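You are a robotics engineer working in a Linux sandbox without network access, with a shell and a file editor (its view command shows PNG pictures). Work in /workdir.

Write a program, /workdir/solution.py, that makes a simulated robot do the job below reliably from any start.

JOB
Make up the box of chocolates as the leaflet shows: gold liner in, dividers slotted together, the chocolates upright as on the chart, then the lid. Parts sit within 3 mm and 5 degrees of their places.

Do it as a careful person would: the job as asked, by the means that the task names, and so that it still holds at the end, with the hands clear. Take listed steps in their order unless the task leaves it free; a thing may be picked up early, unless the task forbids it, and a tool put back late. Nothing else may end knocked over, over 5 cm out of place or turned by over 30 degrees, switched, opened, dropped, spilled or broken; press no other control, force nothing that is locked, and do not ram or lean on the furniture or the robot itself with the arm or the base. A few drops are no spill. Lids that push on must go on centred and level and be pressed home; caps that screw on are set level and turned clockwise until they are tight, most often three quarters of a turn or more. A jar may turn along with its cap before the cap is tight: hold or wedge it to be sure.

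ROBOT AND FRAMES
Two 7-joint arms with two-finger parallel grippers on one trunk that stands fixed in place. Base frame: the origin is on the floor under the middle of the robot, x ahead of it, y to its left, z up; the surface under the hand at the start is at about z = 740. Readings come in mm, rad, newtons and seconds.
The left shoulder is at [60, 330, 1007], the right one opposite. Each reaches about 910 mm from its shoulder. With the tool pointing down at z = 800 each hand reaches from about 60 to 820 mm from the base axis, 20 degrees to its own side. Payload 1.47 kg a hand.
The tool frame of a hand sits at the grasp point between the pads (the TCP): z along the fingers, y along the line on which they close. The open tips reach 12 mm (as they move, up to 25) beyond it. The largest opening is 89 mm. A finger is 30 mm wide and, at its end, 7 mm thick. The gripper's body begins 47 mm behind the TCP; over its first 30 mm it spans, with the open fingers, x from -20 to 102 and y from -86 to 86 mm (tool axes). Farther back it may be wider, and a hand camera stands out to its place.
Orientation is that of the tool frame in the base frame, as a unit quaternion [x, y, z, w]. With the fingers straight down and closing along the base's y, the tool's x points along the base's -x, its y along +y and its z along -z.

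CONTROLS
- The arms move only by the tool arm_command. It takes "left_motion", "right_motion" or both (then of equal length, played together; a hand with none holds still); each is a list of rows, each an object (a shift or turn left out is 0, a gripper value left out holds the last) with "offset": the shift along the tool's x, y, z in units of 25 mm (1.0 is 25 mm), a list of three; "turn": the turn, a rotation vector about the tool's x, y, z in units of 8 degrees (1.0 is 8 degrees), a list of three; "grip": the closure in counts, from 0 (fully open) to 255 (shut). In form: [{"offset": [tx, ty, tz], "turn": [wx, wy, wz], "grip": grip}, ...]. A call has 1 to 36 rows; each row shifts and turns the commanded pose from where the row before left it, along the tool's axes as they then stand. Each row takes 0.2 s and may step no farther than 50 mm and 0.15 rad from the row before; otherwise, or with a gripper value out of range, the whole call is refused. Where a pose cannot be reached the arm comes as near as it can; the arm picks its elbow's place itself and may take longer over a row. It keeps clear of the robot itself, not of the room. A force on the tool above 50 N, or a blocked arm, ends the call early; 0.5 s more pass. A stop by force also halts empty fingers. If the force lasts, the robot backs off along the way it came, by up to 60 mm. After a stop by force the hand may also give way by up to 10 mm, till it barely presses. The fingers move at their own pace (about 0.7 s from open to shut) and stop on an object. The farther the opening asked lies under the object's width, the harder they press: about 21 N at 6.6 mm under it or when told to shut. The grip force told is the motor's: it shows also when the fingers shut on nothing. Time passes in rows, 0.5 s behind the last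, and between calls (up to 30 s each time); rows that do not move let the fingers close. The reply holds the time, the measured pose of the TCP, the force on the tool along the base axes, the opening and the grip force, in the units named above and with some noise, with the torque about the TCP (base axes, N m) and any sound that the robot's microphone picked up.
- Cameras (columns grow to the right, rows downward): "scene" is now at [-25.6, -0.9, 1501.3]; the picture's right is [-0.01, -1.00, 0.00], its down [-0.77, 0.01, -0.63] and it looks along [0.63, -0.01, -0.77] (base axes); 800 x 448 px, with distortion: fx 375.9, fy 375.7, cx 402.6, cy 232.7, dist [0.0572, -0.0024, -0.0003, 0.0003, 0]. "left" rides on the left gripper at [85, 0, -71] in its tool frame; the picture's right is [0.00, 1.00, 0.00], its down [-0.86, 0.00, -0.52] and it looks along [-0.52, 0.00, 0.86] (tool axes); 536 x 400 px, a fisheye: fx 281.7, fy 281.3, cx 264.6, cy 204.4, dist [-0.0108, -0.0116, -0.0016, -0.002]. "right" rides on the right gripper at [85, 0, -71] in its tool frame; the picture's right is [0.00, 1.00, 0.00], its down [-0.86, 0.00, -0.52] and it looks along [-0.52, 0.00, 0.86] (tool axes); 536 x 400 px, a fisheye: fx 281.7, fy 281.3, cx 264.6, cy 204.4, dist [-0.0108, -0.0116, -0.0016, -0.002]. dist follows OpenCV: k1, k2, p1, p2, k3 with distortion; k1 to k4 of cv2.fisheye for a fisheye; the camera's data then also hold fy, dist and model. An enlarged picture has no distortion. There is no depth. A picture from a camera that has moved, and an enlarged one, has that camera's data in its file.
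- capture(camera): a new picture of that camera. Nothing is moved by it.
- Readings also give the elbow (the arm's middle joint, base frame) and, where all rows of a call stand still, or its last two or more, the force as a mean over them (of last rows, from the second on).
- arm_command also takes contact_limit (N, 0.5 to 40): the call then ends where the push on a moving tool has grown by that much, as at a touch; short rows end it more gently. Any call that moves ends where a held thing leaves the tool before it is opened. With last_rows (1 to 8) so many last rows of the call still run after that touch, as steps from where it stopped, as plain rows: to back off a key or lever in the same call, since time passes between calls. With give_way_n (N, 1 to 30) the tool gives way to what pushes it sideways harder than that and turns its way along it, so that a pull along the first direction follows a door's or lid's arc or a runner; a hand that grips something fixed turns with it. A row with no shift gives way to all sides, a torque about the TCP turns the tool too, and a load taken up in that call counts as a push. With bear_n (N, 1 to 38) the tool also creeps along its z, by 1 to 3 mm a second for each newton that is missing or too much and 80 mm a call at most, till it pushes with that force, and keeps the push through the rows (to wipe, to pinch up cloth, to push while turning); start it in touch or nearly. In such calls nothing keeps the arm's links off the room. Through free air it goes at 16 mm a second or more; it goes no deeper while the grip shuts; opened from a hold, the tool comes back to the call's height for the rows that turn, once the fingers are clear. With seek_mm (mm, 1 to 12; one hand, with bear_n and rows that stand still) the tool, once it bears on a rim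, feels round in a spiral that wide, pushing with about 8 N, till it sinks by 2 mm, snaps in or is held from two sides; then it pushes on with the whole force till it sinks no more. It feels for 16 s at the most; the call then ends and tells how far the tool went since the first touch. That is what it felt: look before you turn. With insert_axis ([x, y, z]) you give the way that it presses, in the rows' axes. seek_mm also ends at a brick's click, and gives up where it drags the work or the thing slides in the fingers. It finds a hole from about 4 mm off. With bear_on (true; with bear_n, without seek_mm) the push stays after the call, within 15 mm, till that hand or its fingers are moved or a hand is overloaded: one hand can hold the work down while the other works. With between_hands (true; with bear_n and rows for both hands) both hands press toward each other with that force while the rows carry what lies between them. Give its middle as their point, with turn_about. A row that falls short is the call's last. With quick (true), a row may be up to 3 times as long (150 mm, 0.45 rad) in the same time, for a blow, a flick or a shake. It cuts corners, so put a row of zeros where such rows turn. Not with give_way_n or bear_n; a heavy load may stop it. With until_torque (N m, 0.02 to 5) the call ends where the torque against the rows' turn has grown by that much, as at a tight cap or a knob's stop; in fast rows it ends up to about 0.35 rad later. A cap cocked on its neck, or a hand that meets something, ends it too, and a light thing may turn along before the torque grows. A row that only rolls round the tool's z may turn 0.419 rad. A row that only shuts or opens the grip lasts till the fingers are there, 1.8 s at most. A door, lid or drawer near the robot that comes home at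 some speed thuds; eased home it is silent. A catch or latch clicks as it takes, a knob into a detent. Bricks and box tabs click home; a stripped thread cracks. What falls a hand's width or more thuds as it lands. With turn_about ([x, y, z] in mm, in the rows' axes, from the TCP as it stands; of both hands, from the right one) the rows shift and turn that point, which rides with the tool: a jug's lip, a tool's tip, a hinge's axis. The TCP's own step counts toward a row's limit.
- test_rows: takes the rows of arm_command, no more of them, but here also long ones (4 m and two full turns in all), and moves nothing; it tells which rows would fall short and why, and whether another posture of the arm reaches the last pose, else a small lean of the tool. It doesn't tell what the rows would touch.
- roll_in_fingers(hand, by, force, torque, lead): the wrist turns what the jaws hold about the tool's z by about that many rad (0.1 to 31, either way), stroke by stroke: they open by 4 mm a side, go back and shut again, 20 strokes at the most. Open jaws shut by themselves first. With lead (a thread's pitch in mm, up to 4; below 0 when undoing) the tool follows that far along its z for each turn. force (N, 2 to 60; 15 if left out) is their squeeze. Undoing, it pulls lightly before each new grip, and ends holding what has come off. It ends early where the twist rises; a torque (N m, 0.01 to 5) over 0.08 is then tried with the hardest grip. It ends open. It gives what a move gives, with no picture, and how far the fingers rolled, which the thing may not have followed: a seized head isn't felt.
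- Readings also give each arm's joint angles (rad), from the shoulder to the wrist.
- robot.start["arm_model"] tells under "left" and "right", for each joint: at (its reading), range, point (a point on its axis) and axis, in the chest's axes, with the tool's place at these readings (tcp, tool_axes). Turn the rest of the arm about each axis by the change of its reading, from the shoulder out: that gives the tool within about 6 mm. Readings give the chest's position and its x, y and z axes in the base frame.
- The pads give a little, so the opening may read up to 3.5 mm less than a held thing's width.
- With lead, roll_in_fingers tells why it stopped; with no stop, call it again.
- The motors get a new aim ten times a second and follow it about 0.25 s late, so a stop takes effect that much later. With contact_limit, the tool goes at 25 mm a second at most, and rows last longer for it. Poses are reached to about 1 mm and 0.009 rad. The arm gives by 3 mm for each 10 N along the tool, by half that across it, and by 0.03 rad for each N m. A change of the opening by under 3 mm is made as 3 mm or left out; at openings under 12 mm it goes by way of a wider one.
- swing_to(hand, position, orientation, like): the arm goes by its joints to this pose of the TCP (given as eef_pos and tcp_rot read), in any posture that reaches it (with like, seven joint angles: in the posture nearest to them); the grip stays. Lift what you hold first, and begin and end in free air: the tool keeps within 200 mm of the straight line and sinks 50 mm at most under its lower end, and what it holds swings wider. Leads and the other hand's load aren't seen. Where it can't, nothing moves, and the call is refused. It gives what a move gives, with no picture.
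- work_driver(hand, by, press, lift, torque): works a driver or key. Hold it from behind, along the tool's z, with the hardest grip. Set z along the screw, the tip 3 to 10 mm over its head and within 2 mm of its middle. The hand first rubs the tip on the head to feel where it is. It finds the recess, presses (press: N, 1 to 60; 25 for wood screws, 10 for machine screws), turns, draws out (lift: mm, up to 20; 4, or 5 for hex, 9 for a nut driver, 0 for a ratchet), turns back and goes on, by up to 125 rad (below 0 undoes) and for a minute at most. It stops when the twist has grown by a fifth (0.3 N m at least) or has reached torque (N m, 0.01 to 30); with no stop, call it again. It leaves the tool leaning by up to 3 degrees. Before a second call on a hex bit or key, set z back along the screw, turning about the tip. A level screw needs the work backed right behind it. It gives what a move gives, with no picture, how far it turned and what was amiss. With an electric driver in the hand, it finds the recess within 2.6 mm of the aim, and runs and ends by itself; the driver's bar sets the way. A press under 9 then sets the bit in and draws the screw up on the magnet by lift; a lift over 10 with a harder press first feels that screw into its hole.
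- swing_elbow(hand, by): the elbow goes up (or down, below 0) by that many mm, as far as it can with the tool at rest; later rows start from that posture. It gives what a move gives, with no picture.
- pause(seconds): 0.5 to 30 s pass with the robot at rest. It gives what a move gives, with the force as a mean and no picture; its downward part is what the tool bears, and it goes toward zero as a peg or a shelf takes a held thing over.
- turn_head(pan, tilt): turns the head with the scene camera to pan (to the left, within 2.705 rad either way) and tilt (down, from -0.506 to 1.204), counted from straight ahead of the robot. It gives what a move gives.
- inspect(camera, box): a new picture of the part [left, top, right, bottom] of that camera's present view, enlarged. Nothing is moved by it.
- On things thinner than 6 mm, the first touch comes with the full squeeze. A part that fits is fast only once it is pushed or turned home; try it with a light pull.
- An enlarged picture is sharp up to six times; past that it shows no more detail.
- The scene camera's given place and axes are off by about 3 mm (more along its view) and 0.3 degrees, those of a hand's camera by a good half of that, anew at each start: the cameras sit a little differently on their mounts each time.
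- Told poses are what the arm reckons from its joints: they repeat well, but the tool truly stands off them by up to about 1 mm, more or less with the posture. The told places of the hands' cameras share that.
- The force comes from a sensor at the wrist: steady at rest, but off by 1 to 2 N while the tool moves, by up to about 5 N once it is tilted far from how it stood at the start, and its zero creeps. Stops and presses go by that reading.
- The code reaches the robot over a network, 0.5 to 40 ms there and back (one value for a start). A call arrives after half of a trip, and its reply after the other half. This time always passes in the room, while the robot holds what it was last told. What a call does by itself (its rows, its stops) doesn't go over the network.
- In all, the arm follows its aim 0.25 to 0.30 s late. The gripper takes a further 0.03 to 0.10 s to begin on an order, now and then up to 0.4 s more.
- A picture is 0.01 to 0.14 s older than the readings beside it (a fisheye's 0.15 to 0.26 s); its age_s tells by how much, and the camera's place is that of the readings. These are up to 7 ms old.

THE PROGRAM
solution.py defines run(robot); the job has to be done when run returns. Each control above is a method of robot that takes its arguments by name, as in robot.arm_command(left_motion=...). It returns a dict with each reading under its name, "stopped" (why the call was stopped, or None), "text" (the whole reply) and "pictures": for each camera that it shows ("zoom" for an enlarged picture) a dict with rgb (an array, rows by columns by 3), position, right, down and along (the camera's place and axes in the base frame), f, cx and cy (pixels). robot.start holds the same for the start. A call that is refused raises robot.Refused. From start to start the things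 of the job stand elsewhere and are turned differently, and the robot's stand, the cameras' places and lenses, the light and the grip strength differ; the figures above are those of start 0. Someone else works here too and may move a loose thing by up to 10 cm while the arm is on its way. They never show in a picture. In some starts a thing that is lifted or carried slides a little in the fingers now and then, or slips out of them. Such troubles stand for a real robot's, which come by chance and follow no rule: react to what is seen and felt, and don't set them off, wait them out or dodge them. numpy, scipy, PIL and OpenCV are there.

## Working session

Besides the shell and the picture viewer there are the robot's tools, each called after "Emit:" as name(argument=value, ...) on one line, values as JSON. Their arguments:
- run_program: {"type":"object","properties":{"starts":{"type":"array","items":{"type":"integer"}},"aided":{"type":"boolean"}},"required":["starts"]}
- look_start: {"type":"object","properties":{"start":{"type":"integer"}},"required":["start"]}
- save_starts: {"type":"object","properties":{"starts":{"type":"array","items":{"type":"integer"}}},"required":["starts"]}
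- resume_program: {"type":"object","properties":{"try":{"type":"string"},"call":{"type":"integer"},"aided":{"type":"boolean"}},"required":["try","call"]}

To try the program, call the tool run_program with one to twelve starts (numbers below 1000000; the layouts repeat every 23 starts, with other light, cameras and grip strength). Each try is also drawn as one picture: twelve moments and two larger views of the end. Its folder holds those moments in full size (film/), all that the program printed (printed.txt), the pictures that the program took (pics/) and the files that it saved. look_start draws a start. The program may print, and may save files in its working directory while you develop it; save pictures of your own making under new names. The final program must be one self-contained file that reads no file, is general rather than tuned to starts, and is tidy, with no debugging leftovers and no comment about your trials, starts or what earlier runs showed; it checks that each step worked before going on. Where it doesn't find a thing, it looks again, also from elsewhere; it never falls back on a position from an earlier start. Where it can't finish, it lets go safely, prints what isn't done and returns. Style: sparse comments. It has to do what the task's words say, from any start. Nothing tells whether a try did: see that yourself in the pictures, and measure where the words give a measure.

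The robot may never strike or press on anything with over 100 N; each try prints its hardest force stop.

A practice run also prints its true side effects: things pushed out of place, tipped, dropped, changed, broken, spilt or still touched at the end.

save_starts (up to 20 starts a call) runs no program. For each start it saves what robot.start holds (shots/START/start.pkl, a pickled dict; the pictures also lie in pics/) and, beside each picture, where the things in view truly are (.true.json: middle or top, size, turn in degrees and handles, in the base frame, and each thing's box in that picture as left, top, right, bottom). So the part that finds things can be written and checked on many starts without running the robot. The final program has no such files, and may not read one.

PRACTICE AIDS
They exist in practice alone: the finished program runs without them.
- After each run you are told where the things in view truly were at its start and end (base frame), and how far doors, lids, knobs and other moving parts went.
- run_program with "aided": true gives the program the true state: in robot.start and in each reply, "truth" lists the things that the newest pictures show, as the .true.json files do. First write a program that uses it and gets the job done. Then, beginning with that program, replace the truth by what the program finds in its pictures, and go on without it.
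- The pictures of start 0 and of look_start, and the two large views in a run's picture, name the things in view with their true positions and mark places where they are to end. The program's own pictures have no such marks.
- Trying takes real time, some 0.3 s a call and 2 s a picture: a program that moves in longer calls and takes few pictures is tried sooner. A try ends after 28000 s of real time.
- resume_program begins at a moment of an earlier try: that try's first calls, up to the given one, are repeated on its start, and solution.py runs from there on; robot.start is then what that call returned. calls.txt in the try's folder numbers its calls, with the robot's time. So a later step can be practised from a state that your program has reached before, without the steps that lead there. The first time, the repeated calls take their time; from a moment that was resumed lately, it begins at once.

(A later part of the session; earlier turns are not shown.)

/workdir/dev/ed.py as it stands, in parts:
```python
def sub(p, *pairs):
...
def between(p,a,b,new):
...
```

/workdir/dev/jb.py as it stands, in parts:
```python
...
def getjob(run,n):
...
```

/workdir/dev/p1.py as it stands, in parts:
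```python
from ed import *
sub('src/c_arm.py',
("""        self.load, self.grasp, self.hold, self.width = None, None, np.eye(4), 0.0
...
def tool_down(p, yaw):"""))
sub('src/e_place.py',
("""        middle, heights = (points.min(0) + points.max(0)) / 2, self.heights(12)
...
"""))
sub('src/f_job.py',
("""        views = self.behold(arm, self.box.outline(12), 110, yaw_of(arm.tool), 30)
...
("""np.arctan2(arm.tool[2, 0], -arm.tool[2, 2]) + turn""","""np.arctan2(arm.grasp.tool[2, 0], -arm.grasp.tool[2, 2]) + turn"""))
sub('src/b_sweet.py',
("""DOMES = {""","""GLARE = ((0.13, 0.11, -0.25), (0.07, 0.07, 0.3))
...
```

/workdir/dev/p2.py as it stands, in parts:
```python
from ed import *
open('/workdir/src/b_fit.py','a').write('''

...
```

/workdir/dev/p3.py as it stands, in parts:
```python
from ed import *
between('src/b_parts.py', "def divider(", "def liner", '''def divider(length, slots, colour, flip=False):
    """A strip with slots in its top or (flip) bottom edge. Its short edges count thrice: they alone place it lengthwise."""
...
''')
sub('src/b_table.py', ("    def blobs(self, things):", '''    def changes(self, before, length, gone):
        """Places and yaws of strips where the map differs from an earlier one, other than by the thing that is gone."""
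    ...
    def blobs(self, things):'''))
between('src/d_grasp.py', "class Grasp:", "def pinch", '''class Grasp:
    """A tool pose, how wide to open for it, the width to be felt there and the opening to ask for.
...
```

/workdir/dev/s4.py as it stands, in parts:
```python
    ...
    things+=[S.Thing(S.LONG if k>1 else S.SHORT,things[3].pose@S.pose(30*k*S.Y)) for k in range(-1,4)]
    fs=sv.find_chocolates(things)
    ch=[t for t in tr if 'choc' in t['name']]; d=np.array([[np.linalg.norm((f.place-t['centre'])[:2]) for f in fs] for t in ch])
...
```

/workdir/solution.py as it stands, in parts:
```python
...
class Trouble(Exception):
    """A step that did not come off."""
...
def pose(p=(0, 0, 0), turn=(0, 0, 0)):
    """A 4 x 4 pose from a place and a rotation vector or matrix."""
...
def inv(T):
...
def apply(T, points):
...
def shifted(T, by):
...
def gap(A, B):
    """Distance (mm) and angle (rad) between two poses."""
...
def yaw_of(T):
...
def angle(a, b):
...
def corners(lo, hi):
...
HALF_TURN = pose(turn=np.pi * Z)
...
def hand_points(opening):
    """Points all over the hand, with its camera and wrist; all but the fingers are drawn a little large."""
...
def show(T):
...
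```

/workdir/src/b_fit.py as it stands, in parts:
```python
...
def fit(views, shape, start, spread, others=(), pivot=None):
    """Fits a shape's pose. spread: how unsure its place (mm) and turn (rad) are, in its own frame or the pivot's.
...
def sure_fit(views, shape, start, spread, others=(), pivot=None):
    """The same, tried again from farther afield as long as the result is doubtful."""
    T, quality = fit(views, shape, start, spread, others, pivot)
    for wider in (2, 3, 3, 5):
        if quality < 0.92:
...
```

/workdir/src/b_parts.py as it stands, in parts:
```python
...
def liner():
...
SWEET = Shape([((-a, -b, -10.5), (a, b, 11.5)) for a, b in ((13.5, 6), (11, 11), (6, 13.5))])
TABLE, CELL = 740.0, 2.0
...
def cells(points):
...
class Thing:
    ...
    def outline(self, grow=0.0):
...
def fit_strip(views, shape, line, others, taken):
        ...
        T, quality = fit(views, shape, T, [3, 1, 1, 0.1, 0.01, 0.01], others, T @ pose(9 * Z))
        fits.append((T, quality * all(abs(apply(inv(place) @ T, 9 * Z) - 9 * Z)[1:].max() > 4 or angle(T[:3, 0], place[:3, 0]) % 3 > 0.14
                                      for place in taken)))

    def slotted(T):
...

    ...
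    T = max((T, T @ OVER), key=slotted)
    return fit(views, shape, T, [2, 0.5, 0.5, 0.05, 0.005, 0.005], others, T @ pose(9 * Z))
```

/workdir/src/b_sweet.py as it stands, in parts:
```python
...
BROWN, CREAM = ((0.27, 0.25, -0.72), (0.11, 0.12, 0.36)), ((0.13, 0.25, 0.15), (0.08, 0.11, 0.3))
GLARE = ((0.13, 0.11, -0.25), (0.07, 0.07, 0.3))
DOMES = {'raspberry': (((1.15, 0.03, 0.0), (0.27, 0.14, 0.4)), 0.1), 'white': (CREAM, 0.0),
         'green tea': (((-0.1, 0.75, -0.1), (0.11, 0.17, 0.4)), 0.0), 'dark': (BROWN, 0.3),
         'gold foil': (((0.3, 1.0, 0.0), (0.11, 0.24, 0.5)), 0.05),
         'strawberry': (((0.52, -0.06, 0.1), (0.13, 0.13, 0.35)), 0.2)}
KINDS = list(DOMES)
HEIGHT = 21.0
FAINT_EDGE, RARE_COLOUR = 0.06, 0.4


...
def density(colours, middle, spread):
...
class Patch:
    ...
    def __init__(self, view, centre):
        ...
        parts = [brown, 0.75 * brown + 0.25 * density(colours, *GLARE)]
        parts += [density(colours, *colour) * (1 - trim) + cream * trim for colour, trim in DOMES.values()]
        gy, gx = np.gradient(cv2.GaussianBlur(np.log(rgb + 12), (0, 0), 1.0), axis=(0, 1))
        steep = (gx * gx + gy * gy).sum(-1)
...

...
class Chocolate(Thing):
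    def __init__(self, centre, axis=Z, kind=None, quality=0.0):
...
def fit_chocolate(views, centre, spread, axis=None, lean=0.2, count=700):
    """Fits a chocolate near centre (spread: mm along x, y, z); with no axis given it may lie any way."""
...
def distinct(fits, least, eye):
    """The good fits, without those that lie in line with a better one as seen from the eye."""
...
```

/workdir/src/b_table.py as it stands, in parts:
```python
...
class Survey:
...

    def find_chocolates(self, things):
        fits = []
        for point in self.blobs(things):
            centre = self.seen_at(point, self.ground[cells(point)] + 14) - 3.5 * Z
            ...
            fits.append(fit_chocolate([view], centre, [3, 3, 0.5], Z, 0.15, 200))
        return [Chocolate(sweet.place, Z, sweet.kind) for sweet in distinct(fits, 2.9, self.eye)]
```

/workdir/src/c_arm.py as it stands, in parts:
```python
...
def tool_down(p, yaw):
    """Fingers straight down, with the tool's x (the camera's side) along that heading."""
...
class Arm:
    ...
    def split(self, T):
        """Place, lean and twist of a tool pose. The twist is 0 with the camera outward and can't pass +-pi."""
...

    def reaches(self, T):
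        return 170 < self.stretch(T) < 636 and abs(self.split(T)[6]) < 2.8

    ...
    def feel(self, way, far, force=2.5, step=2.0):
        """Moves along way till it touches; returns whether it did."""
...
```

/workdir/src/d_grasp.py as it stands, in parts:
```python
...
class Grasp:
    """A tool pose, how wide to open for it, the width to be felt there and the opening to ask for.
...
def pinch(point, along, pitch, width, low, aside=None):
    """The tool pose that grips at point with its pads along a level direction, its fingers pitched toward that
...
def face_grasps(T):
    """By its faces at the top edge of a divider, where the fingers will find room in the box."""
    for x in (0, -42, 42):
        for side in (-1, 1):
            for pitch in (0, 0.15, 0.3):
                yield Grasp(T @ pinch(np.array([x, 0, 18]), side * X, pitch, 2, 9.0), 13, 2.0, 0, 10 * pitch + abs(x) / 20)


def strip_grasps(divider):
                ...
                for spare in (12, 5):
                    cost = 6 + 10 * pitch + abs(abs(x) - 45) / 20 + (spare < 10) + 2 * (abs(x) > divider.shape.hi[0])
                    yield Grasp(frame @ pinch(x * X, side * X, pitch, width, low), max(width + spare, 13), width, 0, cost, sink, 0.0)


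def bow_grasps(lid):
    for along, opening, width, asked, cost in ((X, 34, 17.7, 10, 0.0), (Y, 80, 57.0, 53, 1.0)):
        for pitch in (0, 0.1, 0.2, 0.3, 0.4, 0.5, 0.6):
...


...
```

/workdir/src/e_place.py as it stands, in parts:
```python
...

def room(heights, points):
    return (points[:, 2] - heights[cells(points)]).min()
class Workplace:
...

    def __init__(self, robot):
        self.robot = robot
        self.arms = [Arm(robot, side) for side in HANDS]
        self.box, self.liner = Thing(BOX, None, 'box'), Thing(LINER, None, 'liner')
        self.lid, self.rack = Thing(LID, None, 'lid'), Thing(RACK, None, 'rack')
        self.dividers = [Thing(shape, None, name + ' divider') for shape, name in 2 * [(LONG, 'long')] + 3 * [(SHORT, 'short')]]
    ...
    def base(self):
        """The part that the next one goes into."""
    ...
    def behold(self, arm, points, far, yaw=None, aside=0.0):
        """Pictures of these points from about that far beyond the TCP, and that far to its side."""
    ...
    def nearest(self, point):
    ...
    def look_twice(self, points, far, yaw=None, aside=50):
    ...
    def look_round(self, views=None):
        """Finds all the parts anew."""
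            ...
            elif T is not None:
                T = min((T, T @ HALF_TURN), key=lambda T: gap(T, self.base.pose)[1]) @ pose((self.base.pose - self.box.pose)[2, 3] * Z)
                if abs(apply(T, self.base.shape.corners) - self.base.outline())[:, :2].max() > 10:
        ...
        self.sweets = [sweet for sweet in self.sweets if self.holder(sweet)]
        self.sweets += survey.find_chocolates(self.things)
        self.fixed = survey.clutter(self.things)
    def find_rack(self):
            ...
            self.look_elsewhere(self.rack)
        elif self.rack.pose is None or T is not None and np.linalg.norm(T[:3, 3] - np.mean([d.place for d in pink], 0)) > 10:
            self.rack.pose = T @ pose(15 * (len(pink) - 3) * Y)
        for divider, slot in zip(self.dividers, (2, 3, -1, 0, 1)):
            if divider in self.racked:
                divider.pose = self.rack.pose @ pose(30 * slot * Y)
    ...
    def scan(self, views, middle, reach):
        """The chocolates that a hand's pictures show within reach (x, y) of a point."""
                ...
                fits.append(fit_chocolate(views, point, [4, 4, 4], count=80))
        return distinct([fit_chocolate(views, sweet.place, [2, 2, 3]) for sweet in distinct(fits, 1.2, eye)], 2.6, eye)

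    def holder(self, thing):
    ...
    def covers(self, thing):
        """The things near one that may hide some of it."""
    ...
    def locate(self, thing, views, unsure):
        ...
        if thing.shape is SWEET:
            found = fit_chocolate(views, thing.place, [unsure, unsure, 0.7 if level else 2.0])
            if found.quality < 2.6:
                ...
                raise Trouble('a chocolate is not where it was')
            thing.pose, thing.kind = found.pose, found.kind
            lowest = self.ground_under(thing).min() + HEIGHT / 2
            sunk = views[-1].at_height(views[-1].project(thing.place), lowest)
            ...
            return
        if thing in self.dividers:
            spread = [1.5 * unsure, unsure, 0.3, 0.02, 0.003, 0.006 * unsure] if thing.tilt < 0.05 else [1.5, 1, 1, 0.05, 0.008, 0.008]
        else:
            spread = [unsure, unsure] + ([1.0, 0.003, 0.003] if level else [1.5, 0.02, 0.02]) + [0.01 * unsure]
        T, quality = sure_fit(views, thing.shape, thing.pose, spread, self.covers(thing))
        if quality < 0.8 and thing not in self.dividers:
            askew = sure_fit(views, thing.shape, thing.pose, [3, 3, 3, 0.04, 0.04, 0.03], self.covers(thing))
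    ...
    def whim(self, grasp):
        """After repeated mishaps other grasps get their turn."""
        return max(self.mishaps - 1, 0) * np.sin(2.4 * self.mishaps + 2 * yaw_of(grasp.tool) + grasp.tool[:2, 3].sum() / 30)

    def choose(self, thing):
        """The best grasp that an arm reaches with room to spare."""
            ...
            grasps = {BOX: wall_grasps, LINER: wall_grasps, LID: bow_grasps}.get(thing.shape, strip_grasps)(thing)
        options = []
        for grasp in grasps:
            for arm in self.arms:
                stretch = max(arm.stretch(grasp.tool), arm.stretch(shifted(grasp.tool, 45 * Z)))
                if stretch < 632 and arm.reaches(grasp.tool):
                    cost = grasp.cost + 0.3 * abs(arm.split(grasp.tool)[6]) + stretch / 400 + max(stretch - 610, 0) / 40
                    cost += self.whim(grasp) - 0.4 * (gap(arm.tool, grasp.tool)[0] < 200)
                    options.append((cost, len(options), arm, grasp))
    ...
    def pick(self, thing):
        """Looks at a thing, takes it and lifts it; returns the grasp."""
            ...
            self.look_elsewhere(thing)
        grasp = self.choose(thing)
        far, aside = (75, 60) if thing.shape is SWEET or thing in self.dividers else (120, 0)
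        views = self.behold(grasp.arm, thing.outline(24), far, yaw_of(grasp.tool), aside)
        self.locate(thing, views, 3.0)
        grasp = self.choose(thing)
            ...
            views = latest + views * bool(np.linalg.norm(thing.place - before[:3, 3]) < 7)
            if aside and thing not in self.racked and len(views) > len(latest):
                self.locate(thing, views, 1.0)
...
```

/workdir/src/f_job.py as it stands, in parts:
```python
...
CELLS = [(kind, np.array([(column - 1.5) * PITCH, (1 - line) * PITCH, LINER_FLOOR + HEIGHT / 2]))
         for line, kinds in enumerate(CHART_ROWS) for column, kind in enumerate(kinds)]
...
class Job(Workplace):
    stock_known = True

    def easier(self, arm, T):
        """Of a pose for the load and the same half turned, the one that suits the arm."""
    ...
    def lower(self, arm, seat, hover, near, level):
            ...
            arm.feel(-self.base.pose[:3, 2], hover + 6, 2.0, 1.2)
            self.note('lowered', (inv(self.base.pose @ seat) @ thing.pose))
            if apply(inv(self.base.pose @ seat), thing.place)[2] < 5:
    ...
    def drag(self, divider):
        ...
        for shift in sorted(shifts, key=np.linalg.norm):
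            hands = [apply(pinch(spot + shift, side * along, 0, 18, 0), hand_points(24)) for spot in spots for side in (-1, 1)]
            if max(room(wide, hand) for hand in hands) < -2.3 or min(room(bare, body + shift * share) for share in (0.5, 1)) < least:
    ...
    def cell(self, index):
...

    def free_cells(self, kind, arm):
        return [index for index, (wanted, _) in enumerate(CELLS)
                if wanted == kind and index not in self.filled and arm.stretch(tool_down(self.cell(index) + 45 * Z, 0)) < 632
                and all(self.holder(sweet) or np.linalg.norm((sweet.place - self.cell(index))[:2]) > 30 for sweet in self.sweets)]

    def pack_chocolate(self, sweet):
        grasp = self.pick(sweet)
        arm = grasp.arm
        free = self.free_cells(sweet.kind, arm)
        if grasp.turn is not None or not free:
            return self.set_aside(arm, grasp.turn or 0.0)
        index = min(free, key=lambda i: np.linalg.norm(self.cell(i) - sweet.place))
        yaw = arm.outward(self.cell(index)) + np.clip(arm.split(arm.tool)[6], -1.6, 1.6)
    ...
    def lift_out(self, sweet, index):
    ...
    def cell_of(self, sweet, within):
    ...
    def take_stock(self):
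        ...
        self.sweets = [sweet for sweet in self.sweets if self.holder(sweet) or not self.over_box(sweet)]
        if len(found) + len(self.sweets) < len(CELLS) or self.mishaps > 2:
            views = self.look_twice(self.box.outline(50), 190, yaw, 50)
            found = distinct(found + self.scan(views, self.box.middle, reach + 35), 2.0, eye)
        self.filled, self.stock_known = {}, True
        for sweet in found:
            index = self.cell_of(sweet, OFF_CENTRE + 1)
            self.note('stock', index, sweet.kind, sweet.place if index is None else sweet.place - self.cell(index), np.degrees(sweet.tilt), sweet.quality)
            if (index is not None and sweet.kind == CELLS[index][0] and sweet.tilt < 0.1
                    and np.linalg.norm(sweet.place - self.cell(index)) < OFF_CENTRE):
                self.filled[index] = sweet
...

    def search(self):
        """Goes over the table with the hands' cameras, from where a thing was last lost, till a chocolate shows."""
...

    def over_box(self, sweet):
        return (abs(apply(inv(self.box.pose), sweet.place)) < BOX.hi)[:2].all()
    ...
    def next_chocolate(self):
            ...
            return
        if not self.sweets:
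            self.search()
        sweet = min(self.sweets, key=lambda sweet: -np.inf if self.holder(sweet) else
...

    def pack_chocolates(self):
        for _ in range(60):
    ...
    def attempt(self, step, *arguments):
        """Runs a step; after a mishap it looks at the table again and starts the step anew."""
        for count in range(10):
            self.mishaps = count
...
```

```bash
cd /workdir/dev; cat ed.py; python3 - <<'E'
from ed import *
sub('src/b_sweet.py',
("GLARE = ((0.13, 0.11, -0.25), (0.07, 0.07, 0.3))\n",
 "GLARE, BLEACHED = ((0.13, 0.11, -0.25), (0.07, 0.07, 0.3)), ((0.0, 0.05, 0.2), (0.07, 0.08, 0.2))\n"),
("        parts += [density(colours, *colour) * (1 - trim) + cream * trim for colour, trim in DOMES.values()]\n",
 "        parts += [density(colours, *colour) * (1 - trim) + cream * trim for colour, trim in DOMES.values()]\n"
 "        parts[2 + KINDS.index('white')] += 0.25 * density(colours, *BLEACHED) * (rgb.max(-1) > 225)\n"))
E
python3 t4.py | cut -c1-220; python3 t2.py
```

```text
def sub(p, *pairs):
    p='/workdir/'+p
    s=open(p).read()
    for a,b in pairs:
        assert a in s, (p,a)
        s=s.replace(a,b)
    open(p,'w').write(s)
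def between(p,a,b,new):
    p='/workdir/'+p
    s=open(p).read(); i=s.index(a); j=s.index(b,i) if b else len(s)
    open(p,'w').write(s[:i]+new+s[j:])
036_start109 ['? 3.9', 'ras 2.8', 'ras 1.6', 'gre 1.3', 'dar 1.2'] [([233.0, 215.0, 202.0], 5.0)]
036_start117 ['str 4.8', 'ras 4.6', 'dar 4.6', 'dar 1.9', 'gre 1.8', 'dar 1.7'] [([233.0, 217.0, 191.0], 5.1)]
036_start118 ['dar 4.3', 'ras 3.6', 'gol 3.5', 'gre 1.9', 'dar 1.7', 'ras 1.5'] [([253.0, 248.0, 226.0], 5.7), ([248.0, 238.0, 228.0], 4.9)]
036_start120 ['dar 4.7', 'ras 4.6', 'str 4.4', 'gre 2.3', 'dar 2.0', 'ras 1.9'] [([243.0, 230.0, 207.0], 5.7), ([232.0, 220.0, 197.0], 5.5)]
036_start121 ['ras 4.6', 'dar 4.6', 'gol 3.9', 'gre 1.9', 'dar 1.8', 'dar 1.7'] [([235.0, 215.0, 186.0], 6.1), ([232.0, 215.0, 183.0], 6.0)]
036_start122 ['dar 4.8', 'dar 4.5', 'gol 4.1', 'ras 1.7', 'dar 1.7', 'gol 1.6'] [([248.0, 234.0, 209.0], 5.7), ([255.0, 246.0, 229.0], 5.5)]
039_start116 ['dar 4.8', 'str 4.6', 'str 4.1', 'dar 1.9', 'dar 1.9', 'gre 1.9'] [([248.0, 245.0, 223.0], 5.8), ([255.0, 254.0, 228.0], 5.6)]
039_start119 ['ras 4.6', 'dar 4.3', 'dar 4.2', 'gre 2.3', 'ras 2.1', 'ras 1.9'] [([254.0, 249.0, 225.0], 5.4), ([254.0, 250.0, 231.0], 4.7)]
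039_start120 ['dar 4.7', 'str 4.4', 'dar 4.3', 'gre 2.3', 'gre 1.9', 'dar 1.9'] [([244.0, 229.0, 208.0], 5.7), ([237.0, 225.0, 202.0], 5.5)]
039_start123 ['gol 4.4', 'dar 4.2', 'ras 3.8', 'ras 1.7', 'gol 1.6', 'gol 1.5'] [([246.0, 230.0, 190.0], 6.1), ([243.0, 226.0, 189.0], 6.0)]
039_start124 ['dar 4.7', 'dar 4.6', 'ras 4.1', 'dar 1.3'] [([251.0, 243.0, 218.0], 6.1), ([254.0, 242.0, 216.0], 6.0)]
039_start125 ['dar 4.6', 'dar 4.3', 'ras 4.3', 'ras 2.4', 'gre 2.2', 'gol 2.2'] [([242.0, 211.0, 176.0], 6.7), ([246.0, 228.0, 200.0], 6.0)]
039_start126 ['dar 4.5', 'dar 4.3', 'gol 4.2', 'ras 2.1', 'gre 2.0', 'gol 1.6'] [([211.0, 184.0, 162.0], 6.0), ([221.0, 196.0, 173.0], 5.9)]
039_start127 ['gol 4.2', 'dar 4.1', 'ras 3.6', 'gre 2.0', 'dar 1.8', 'dar 1.8'] [([255.0, 251.0, 227.0], 6.0), ([249.0, 241.0, 225.0], 5.6)]
039_start128 ['dar 4.3', 'whi 3.9', 'whi 3.8', 'dar 1.8', 'dar 1.7', 'gre 1.6'] [([233.0, 246.0, 246.0], 3.9), ([231.0, 241.0, 240.0], 3.8)]
039_start129 ['dar 4.5', 'dar 4.2', 'ras 3.7', 'gol 1.8', 'dar 1.7'] [([247.0, 238.0, 206.0], 6.2), ([246.0, 231.0, 190.0], 5.4)]
039_start130 ['dar 4.6', 'gol 4.3', 'ras 4.1', 'ras 2.1', 'dar 1.9', 'dar 1.8'] [([223.0, 195.0, 182.0], 5.7), ([238.0, 222.0, 206.0], 5.6)]
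039_start131 ['dar 4.4', 'dar 4.1', 'ras 4.0', 'dar 1.9', 'gol 1.7'] [([246.0, 231.0, 203.0], 5.9), ([252.0, 245.0, 225.0], 5.8)]
273
036_start122 62 old tilt 24 q 2.21 | None tilt 179 q 2.82 d 1.4
036_start122 68 old tilt 21 q 1.48 | None tilt 128 q 1.83 d 2.0
036_start122 80 old tilt 18 q 3.47 | None tilt 165 q 4.34 d 3.0
036_start122 84 old tilt 23 q 2.11 | None tilt 178 q 2.72 d 1.3
036_start122 86 old tilt 25 q 1.68 | None tilt 178 q 2.68 d 0.9
036_start122 93 old tilt 22 q 1.58 | None tilt 135 q 1.90 d 2.3
036_start122 107 old tilt 51 q 3.68 | None tilt 178 q 4.59 d 1.6
036_start117 93 old tilt 2 q 3.82 | raspberry tilt 5 q 3.65 d 2.5
036_start118 62 old tilt 8 q 2.47 | raspberry tilt 2 q 2.23 d 0.8
036_start118 80 old tilt 35 q 4.92 | gold foil tilt 1 q 4.87 d 0.7
036_start118 113 old tilt 36 q 2.49 | raspberry tilt 4 q 2.37 d 0.8
036_start120 50 old tilt 14 q 3.63 | None tilt 156 q 3.96 d 0.6
036_start109 92 old tilt 14 q 2.17 | raspberry tilt 39 q 2.08 d 0.8
036_start109 139 old tilt 4 q 2.46 | white tilt 4 q 2.47 d 0.0
036_start109 161 old tilt 51 q 1.88 | dark tilt 40 q 1.95 d 3.0
036_start109 165 old tilt 50 q 1.74 | dark tilt 13 q 1.72 d 1.1
036_start109 169 old tilt 39 q 2.39 | dark tilt 44 q 2.39 d 0.5
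```

```bash
cd /workdir/dev; python3 - <<'E'
from ed import *
sub('src/b_fit.py',
('''    """The same, tried again from farther afield as long as the result is doubtful."""''','''    """The same, tried again from nearer and farther as long as the result is doubtful."""'''),
("for wider in (2, 3, 3, 5):","for wider in (0.4, 1, 2, 1, 3, 3, 5):"))
sub('src/b_parts.py',
('''    fits = []
    for roll, rise in 10''','''    def free(T):
        return all(abs(apply(inv(place) @ T, 9 * Z) - 9 * Z)[1:].max() > 4 or angle(T[:3, 0], place[:3, 0]) % 3 > 0.14
                   for place in taken)

    fits = []
    for roll, rise in 10'''),
('''        fits.append((T, quality * all(abs(apply(inv(place) @ T, 9 * Z) - 9 * Z)[1:].max() > 4 or angle(T[:3, 0], place[:3, 0]) % 3 > 0.14
                                      for place in taken)))
''','''        fits.append((T, quality * free(T)))
'''),
('''    return fit(views, shape, T, [2, 0.5, 0.5, 0.05, 0.005, 0.005], others, T @ pose(9 * Z))
''','''    T, quality = fit(views, shape, T, [2, 0.5, 0.5, 0.05, 0.005, 0.005], others, T @ pose(9 * Z))
    return T, quality * free(T)
'''))
sub('src/b_sweet.py',("FAINT_EDGE, RARE_COLOUR = 0.06, 0.4\n","FAINT_EDGE, RARE_COLOUR, SURE = 0.06, 0.4, 2.9\n"))
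sub('src/b_table.py',
('''    def find_chocolates(self, things):
        fits = []''','''    def find_chocolates(self, things, count):
        """All that surely are chocolates, and doubtful ones to make up the count."""
        fits = []'''),
('''        return [Chocolate(sweet.place, Z, sweet.kind) for sweet in distinct(fits, 2.9, self.eye)]''',
'''        return [Chocolate(sweet.place, Z, sweet.kind, sweet.quality)
                for rank, sweet in enumerate(distinct(fits, 2.2, self.eye)) if rank < count or sweet.quality > SURE]'''))
sub('src/c_arm.py',("170 < self.stretch(T) < 636","170 < self.stretch(T) < limit"),("def reaches(self, T):","def reaches(self, T, limit=636):"))
sub('src/d_grasp.py',
('''    """By its faces at the top edge of a divider, where the fingers will find room in the box."""
    for x in (0, -42, 42):
        for side in (-1, 1):
            for pitch in (0, 0.15, 0.3):
                yield Grasp(T @ pinch(np.array([x, 0, 18]), side * X, pitch, 2, 9.0), 13, 2.0, 0, 10 * pitch + abs(x) / 20)
''','''    """By its faces at the top edge of a divider, where the fingers will find room in the box and the camera sees an end."""
    for x in (0, 42):
        for side in (-1, 1):
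            for pitch in (0, 0.15, 0.3):
                yield Grasp(T @ pinch(side * x * X + 18 * Z, side * X, pitch, 2, 9.0), 13, 2.0, 0, 10 * pitch + x / 20)
'''),
("+ (spare < 10) +","+ 3 * (spare < 10) +"),
("(Y, 80, 57.0, 53, 1.0)","(Y, 80, 57.0, 53.8, 1.0)"))
sub('src/e_place.py',
("survey.find_chocolates(self.things)","survey.find_chocolates(self.things, 12 - len(self.filled) - len(self.sweets))"),
('''        elif self.rack.pose is None or T is not None and np.linalg.norm(T[:3, 3] - np.mean([d.place for d in pink], 0)) > 10:
            self.rack.pose = T @ pose(15 * (len(pink) - 3) * Y)
        for divider, slot in zip(self.dividers, (2, 3, -1, 0, 1)):
''','''        elif self.rack.pose is None:
            self.rack.pose = T
        elif T is not None:
            T = alike(T, self.rack.pose) @ pose(15 * (3 - len(pink)) * Y)
            self.rack.pose = T if max(np.divide(gap(T, self.rack.pose), (10, 0.1))) > 1 else self.rack.pose
        for divider, slot in zip(self.dividers, (3, 2, 1, 0, -1)):
'''),
('''T = min((T, T @ HALF_TURN), key=lambda T: gap(T, self.base.pose)[1]) @ pose(''','''T = alike(T, self.base.pose) @ pose('''),
('''def room(heights, points):''','''def alike(T, other):
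    """Of a pose and the same half turned, the one that is turned more like the other."""
    return min((T, T @ HALF_TURN), key=lambda T: gap(T, other)[1])


def room(heights, points):'''),
('''        return distinct([fit_chocolate(views, sweet.place, [2, 2, 3]) for sweet in distinct(fits, 1.2, eye)], 2.6, eye)
''','''        fits = [fit_chocolate(views, sweet.place, [2, 2, 3]) for sweet in distinct(fits, 1.2, eye)]
        return distinct([sweet for sweet in fits if sweet.place[2] > self.survey.ground[cells(sweet.place)] + 6.5], 2.6, eye)
'''),
("0.7 if level else 2.0])","0.7 if level else 3.0])"),
("            thing.pose, thing.kind = found.pose, found.kind\n","            thing.pose, thing.kind, thing.quality = found.pose, found.kind, found.quality\n"),
('''        if thing in self.dividers:
            spread = [1.5 * unsure, unsure, 0.3, 0.02, 0.003, 0.006 * unsure] if thing.tilt < 0.05 else [1.5, 1, 1, 0.05, 0.008, 0.008]
        else:
            spread = [unsure, unsure] + ([1.0, 0.003, 0.003] if level else [1.5, 0.02, 0.02]) + [0.01 * unsure]
        T, quality = sure_fit(views, thing.shape, thing.pose, spread, self.covers(thing))
''','''        if thing in self.dividers:
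            spread = [1.5 * unsure, unsure, 0.3, 0.02, 0.003, 0.006 * unsure]
        else:
            spread = [unsure, unsure] + ([1.0, 0.003, 0.003] if level else [1.5, 0.02, 0.02]) + [0.01 * unsure]
        T, quality = sure_fit(views, thing.shape, thing.pose, spread, self.covers(thing), pose(thing.place, yaw_of(thing.pose) * Z))
'''),
("return max(self.mishaps - 1, 0) * np.sin(","return np.clip(self.mishaps - 1, 0, 3) * np.sin("),
('''    def choose(self, thing):''','''    def delivers(self, arm, thing):
        """Whether this arm could bring a thing to its place."""
        return True

    def choose(self, thing):'''),
('''        options = []
        for grasp in grasps:
            for arm in self.arms:
                stretch = max(arm.stretch(grasp.tool), arm.stretch(shifted(grasp.tool, 45 * Z)))
                if stretch < 632 and arm.reaches(grasp.tool):
                    cost = grasp.cost + 0.3 * abs(arm.split(grasp.tool)[6]) + stretch / 400 + max(stretch - 610, 0) / 40
''','''        options, able = [], [arm for arm in self.arms if self.delivers(arm, thing)]
        for grasp in grasps:
            for arm in able if grasp.turn is None else self.arms:
                stretch = max(arm.stretch(grasp.tool), arm.stretch(shifted(grasp.tool, 45 * Z)))
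                if stretch < (632 if grasp.turn is None else 643) and arm.reaches(grasp.tool, 643):
                    cost = grasp.cost + 0.3 * abs(arm.split(grasp.tool)[6]) + stretch / 400
                    cost += max(stretch - 610, 0) / 40 + max(stretch - 630, 0) / 4
'''),
('''        grasp = self.choose(thing)
        far, aside = (75, 60) if thing.shape is SWEET or thing in self.dividers else (120, 0)
        views = self.behold(grasp.arm, thing.outline(24), far, yaw_of(grasp.tool), aside)
''','''        arm, yaw = self.nearest(thing.place), None
        with contextlib.suppress(Trouble):
            grasp = self.choose(thing)
            arm, yaw = grasp.arm, yaw_of(grasp.tool)
        far, aside = (75, 60) if thing.shape is SWEET or thing in self.dividers else (120, 0)
        views = self.behold(arm, thing.outline(24), far, yaw, aside)
'''),
("if aside and thing not in self.racked and len(views) > len(latest):","if thing.shape is SWEET and len(views) > len(latest):"))
sub('src/f_job.py',
("    stock_known = True\n\n",'''    def __init__(self, robot):
        super().__init__(robot)
        self.stock_known, self.failed_at = True, []

'''),
('''            self.note('lowered',''','''            if thing is self.lid:
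                arm.feel(-Z, max(apply(inv(self.base.pose @ seat), thing.place)[2], 1), 3.5, 1.0)
            self.note('lowered','''),
("hand_points(24)) for spot in spots for side in (-1, 1)]","hand_points(38)) for spot in spots for side in (-1, 1)]"),
('''    def pack_chocolate(self, sweet):
        grasp = self.pick(sweet)
        arm = grasp.arm
        free = self.free_cells(sweet.kind, arm)
        if grasp.turn is not None or not free:
            return self.set_aside(arm, grasp.turn or 0.0)
''','''    def delivers(self, arm, thing):
        return thing.shape is not SWEET or bool(self.free_cells(thing, arm))

    def pack_chocolate(self, sweet):
        grasp = self.pick(sweet)
        arm, upright = grasp.arm, sweet.tilt < 0.8
        free = self.free_cells(sweet, arm)
        if grasp.turn is not None or not free:
            self.set_aside(arm, grasp.turn or 0.0)
            if upright and not any(self.delivers(arm, sweet) for arm in self.arms):
                raise Trouble('there is no cell for a chocolate')
            return
'''),
('''    def free_cells(self, kind, arm):
        return [index for index, (wanted, _) in enumerate(CELLS)
                if wanted == kind and index not in self.filled and arm.stretch(tool_down(self.cell(index) + 45 * Z, 0)) < 632
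                and all(self.holder(sweet) or np.linalg.norm((sweet.place - self.cell(index))[:2]) > 30 for sweet in self.sweets)]
''','''    def free_cells(self, sweet, arm):
        others = [other.place for other in self.sweets if other is not sweet]
        return [index for index, (kind, _) in enumerate(CELLS)
                if kind == sweet.kind and index not in self.filled and arm.stretch(tool_down(self.cell(index) + 45 * Z, 0)) < 632
                and all(np.linalg.norm((place - self.cell(index))[:2]) > 30 for place in others)]
'''),
("if len(found) + len(self.sweets) < len(CELLS) or self.mishaps > 2:","if len(found) + sum(self.doubt(sweet) < 2 for sweet in self.sweets) < len(CELLS) or self.mishaps > 2:"),
("        self.filled, self.stock_known = {}, True\n","        known, self.filled, self.stock_known = self.filled, {}, True\n"),
("if (index is not None and sweet.kind == CELLS[index][0] and sweet.tilt < 0.1\n                    and np.linalg","if (index is not None and (sweet.kind == CELLS[index][0] or sweet.kind is None and index in known)\n                    and sweet.tilt < 0.1 and np.linalg"),
("for count in range(10):","for count in range(14):"))
between('src/f_job.py','    def search(self):','    def over_box(','''    def doubt(self, sweet):
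        return sum(np.linalg.norm(sweet.place - place) < 20 for place in self.failed_at) + 2 * (sweet.quality < SURE)

    def search(self):
        """Goes over the table with the hands' cameras, the likely places first, till chocolates show."""
        grid = [np.array([x, y, TABLE]) for x in (370, 550, 730, 880) for y in (-500, -250, 0, 250, 500)]
        grid.sort(key=lambda place: np.linalg.norm(place - self.lost_at))
        reach = np.array([90, 125, 0])
        for place in [sweet.place for sweet in self.sweets] + [self.lost_at] + grid:
            place = np.array([*place[:2], TABLE + 10])
            with contextlib.suppress(Trouble):
                views = self.look_twice(corners(place - 1.2 * reach, place + 1.2 * reach), 190, 0.0, 40)
                found = [sweet for sweet in self.scan(views, place, reach) if not self.over_box(sweet)]
                for sweet in found:
                    self.add(sweet)
                if found:
                    return found
        if not self.sweets:
            raise Trouble("the next chocolate doesn't show")
        return self.sweets

''')
between('src/f_job.py','        if not self.sweets:\n            self.search()','    def pack_chocolates(','''        likely = [sweet for sweet in self.sweets if self.over_box(sweet) or self.doubt(sweet) < 2]
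        sweet = min([arm.load for arm in self.arms if arm.load] or likely or self.search(),
                    key=lambda sweet: np.linalg.norm(sweet.place - self.box.place) + 100 * self.doubt(sweet))
        self.failed_at.append(sweet.place)
        if self.over_box(sweet) and not self.holder(sweet):
            self.stock_known = False
            if self.cell_of(sweet, 14) is not None:
                self.lift_out(sweet, self.cell_of(sweet, 14))
        self.pack_chocolate(sweet)
        self.failed_at.pop()

''')
E
sed -i 's/sv.find_chocolates(things)/sv.find_chocolates(things,12)/' s4.py; cd ..; ./mk.sh; python3 -m pyflakes solution.py 2>/dev/null | head; grep -n "free_cells" src/*.py
```

```text
src/f_job.py:263:    def free_cells(self, sweet, arm):
src/f_job.py:270:        return thing.shape is not SWEET or bool(self.free_cells(thing, arm))
src/f_job.py:275:        free = self.free_cells(sweet, arm)
```

```bash
cd /workdir/dev; python3 -m pyflakes --version 2>&1 | head -1; cat > t5.py <<'E'
from jb import *
j=getjob('039_start124',1); j.racked=list(j.dividers); j.find_rack()
print([d.place for d in j.dividers])
for t in [j.box,j.liner,j.lid,*j.dividers]:
    g=j.choose(t); print(t.name,g.arm.side,show(g.tool),g.cost)
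j.look_round(j.survey.views)
j.liner.pose=S.pose([390,0,743.6],np.pi/2*S.Z); j.box.pose=S.pose([390,0,740],np.pi/2*S.Z); j.packed=[j.liner]
for s in j.sweets:
    try: g=j.choose(s); print(s.kind,s.place,g.arm.side,g.turn,round(g.arm.stretch(g.tool)),j.doubt(s))
    except S.Trouble as e: print(s.kind,s.place,e)
E
python3 t5.py; sed -i 's/^DROP = .*/DROP = {"left": 0}; NOW["limit"] = 45/' e21.py
```

```text
python3.13: No module named pyflakes
[array([ 750.52, -287.45,  752.91]), array([ 720.52, -287.45,  752.91]), array([ 690.52, -287.45,  752.91]), array([ 660.52, -287.45,  752.91]), array([ 630.52, -287.45,  752.91])]
box right [559.45 -17.66 777.6 ] [-179.42    9.53   -7.3 ] 1.33
liner left [836.11 313.35 789.85] [-175.05    0.04  -40.77] 3.032
lid right [ 859.04 -347.12  797.86] [-173.42   -4.97  -44.69] 2.5
long divider right [ 750.52 -287.45  786.8 ] [127.28 127.28   0.  ] 0.0
long divider right [ 720.52 -287.45  786.8 ] [127.28 127.28   0.  ] 0.0
short divider right [ 690.52 -287.45  786.8 ] [127.28 127.28   0.  ] 0.0
short divider right [ 660.52 -287.45  786.8 ] [127.28 127.28   0.  ] 0.0
short divider right [ 630.52 -287.45  786.8 ] [127.28 127.28   0.  ] 0.0
white [652.6  265.93 758.17] left None 521 0
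green tea [599.06 204.73 758.31] left None 478 0
white [599.91 311.73 758.47] left None 465 0
green tea [669.53 161.78 758.44] left None 557 0
strawberry [715.9  333.23 758.66] left None 580 0
gold foil [594.66 151.58 758.84] left None 488 0
raspberry [496.9  172.31 750.39] left None 389 0
gold foil [895.1  -81.91 761.09] right 0.0 631 0
dark [846.02 373.08 758.71] left 0.0 618 0
strawberry [501.67 272.13 750.71] left None 370 0
dark [654.89 372.57 758.87] left None 521 0
raspberry [814.13  23.27 760.97] left 0.0 619 0
```

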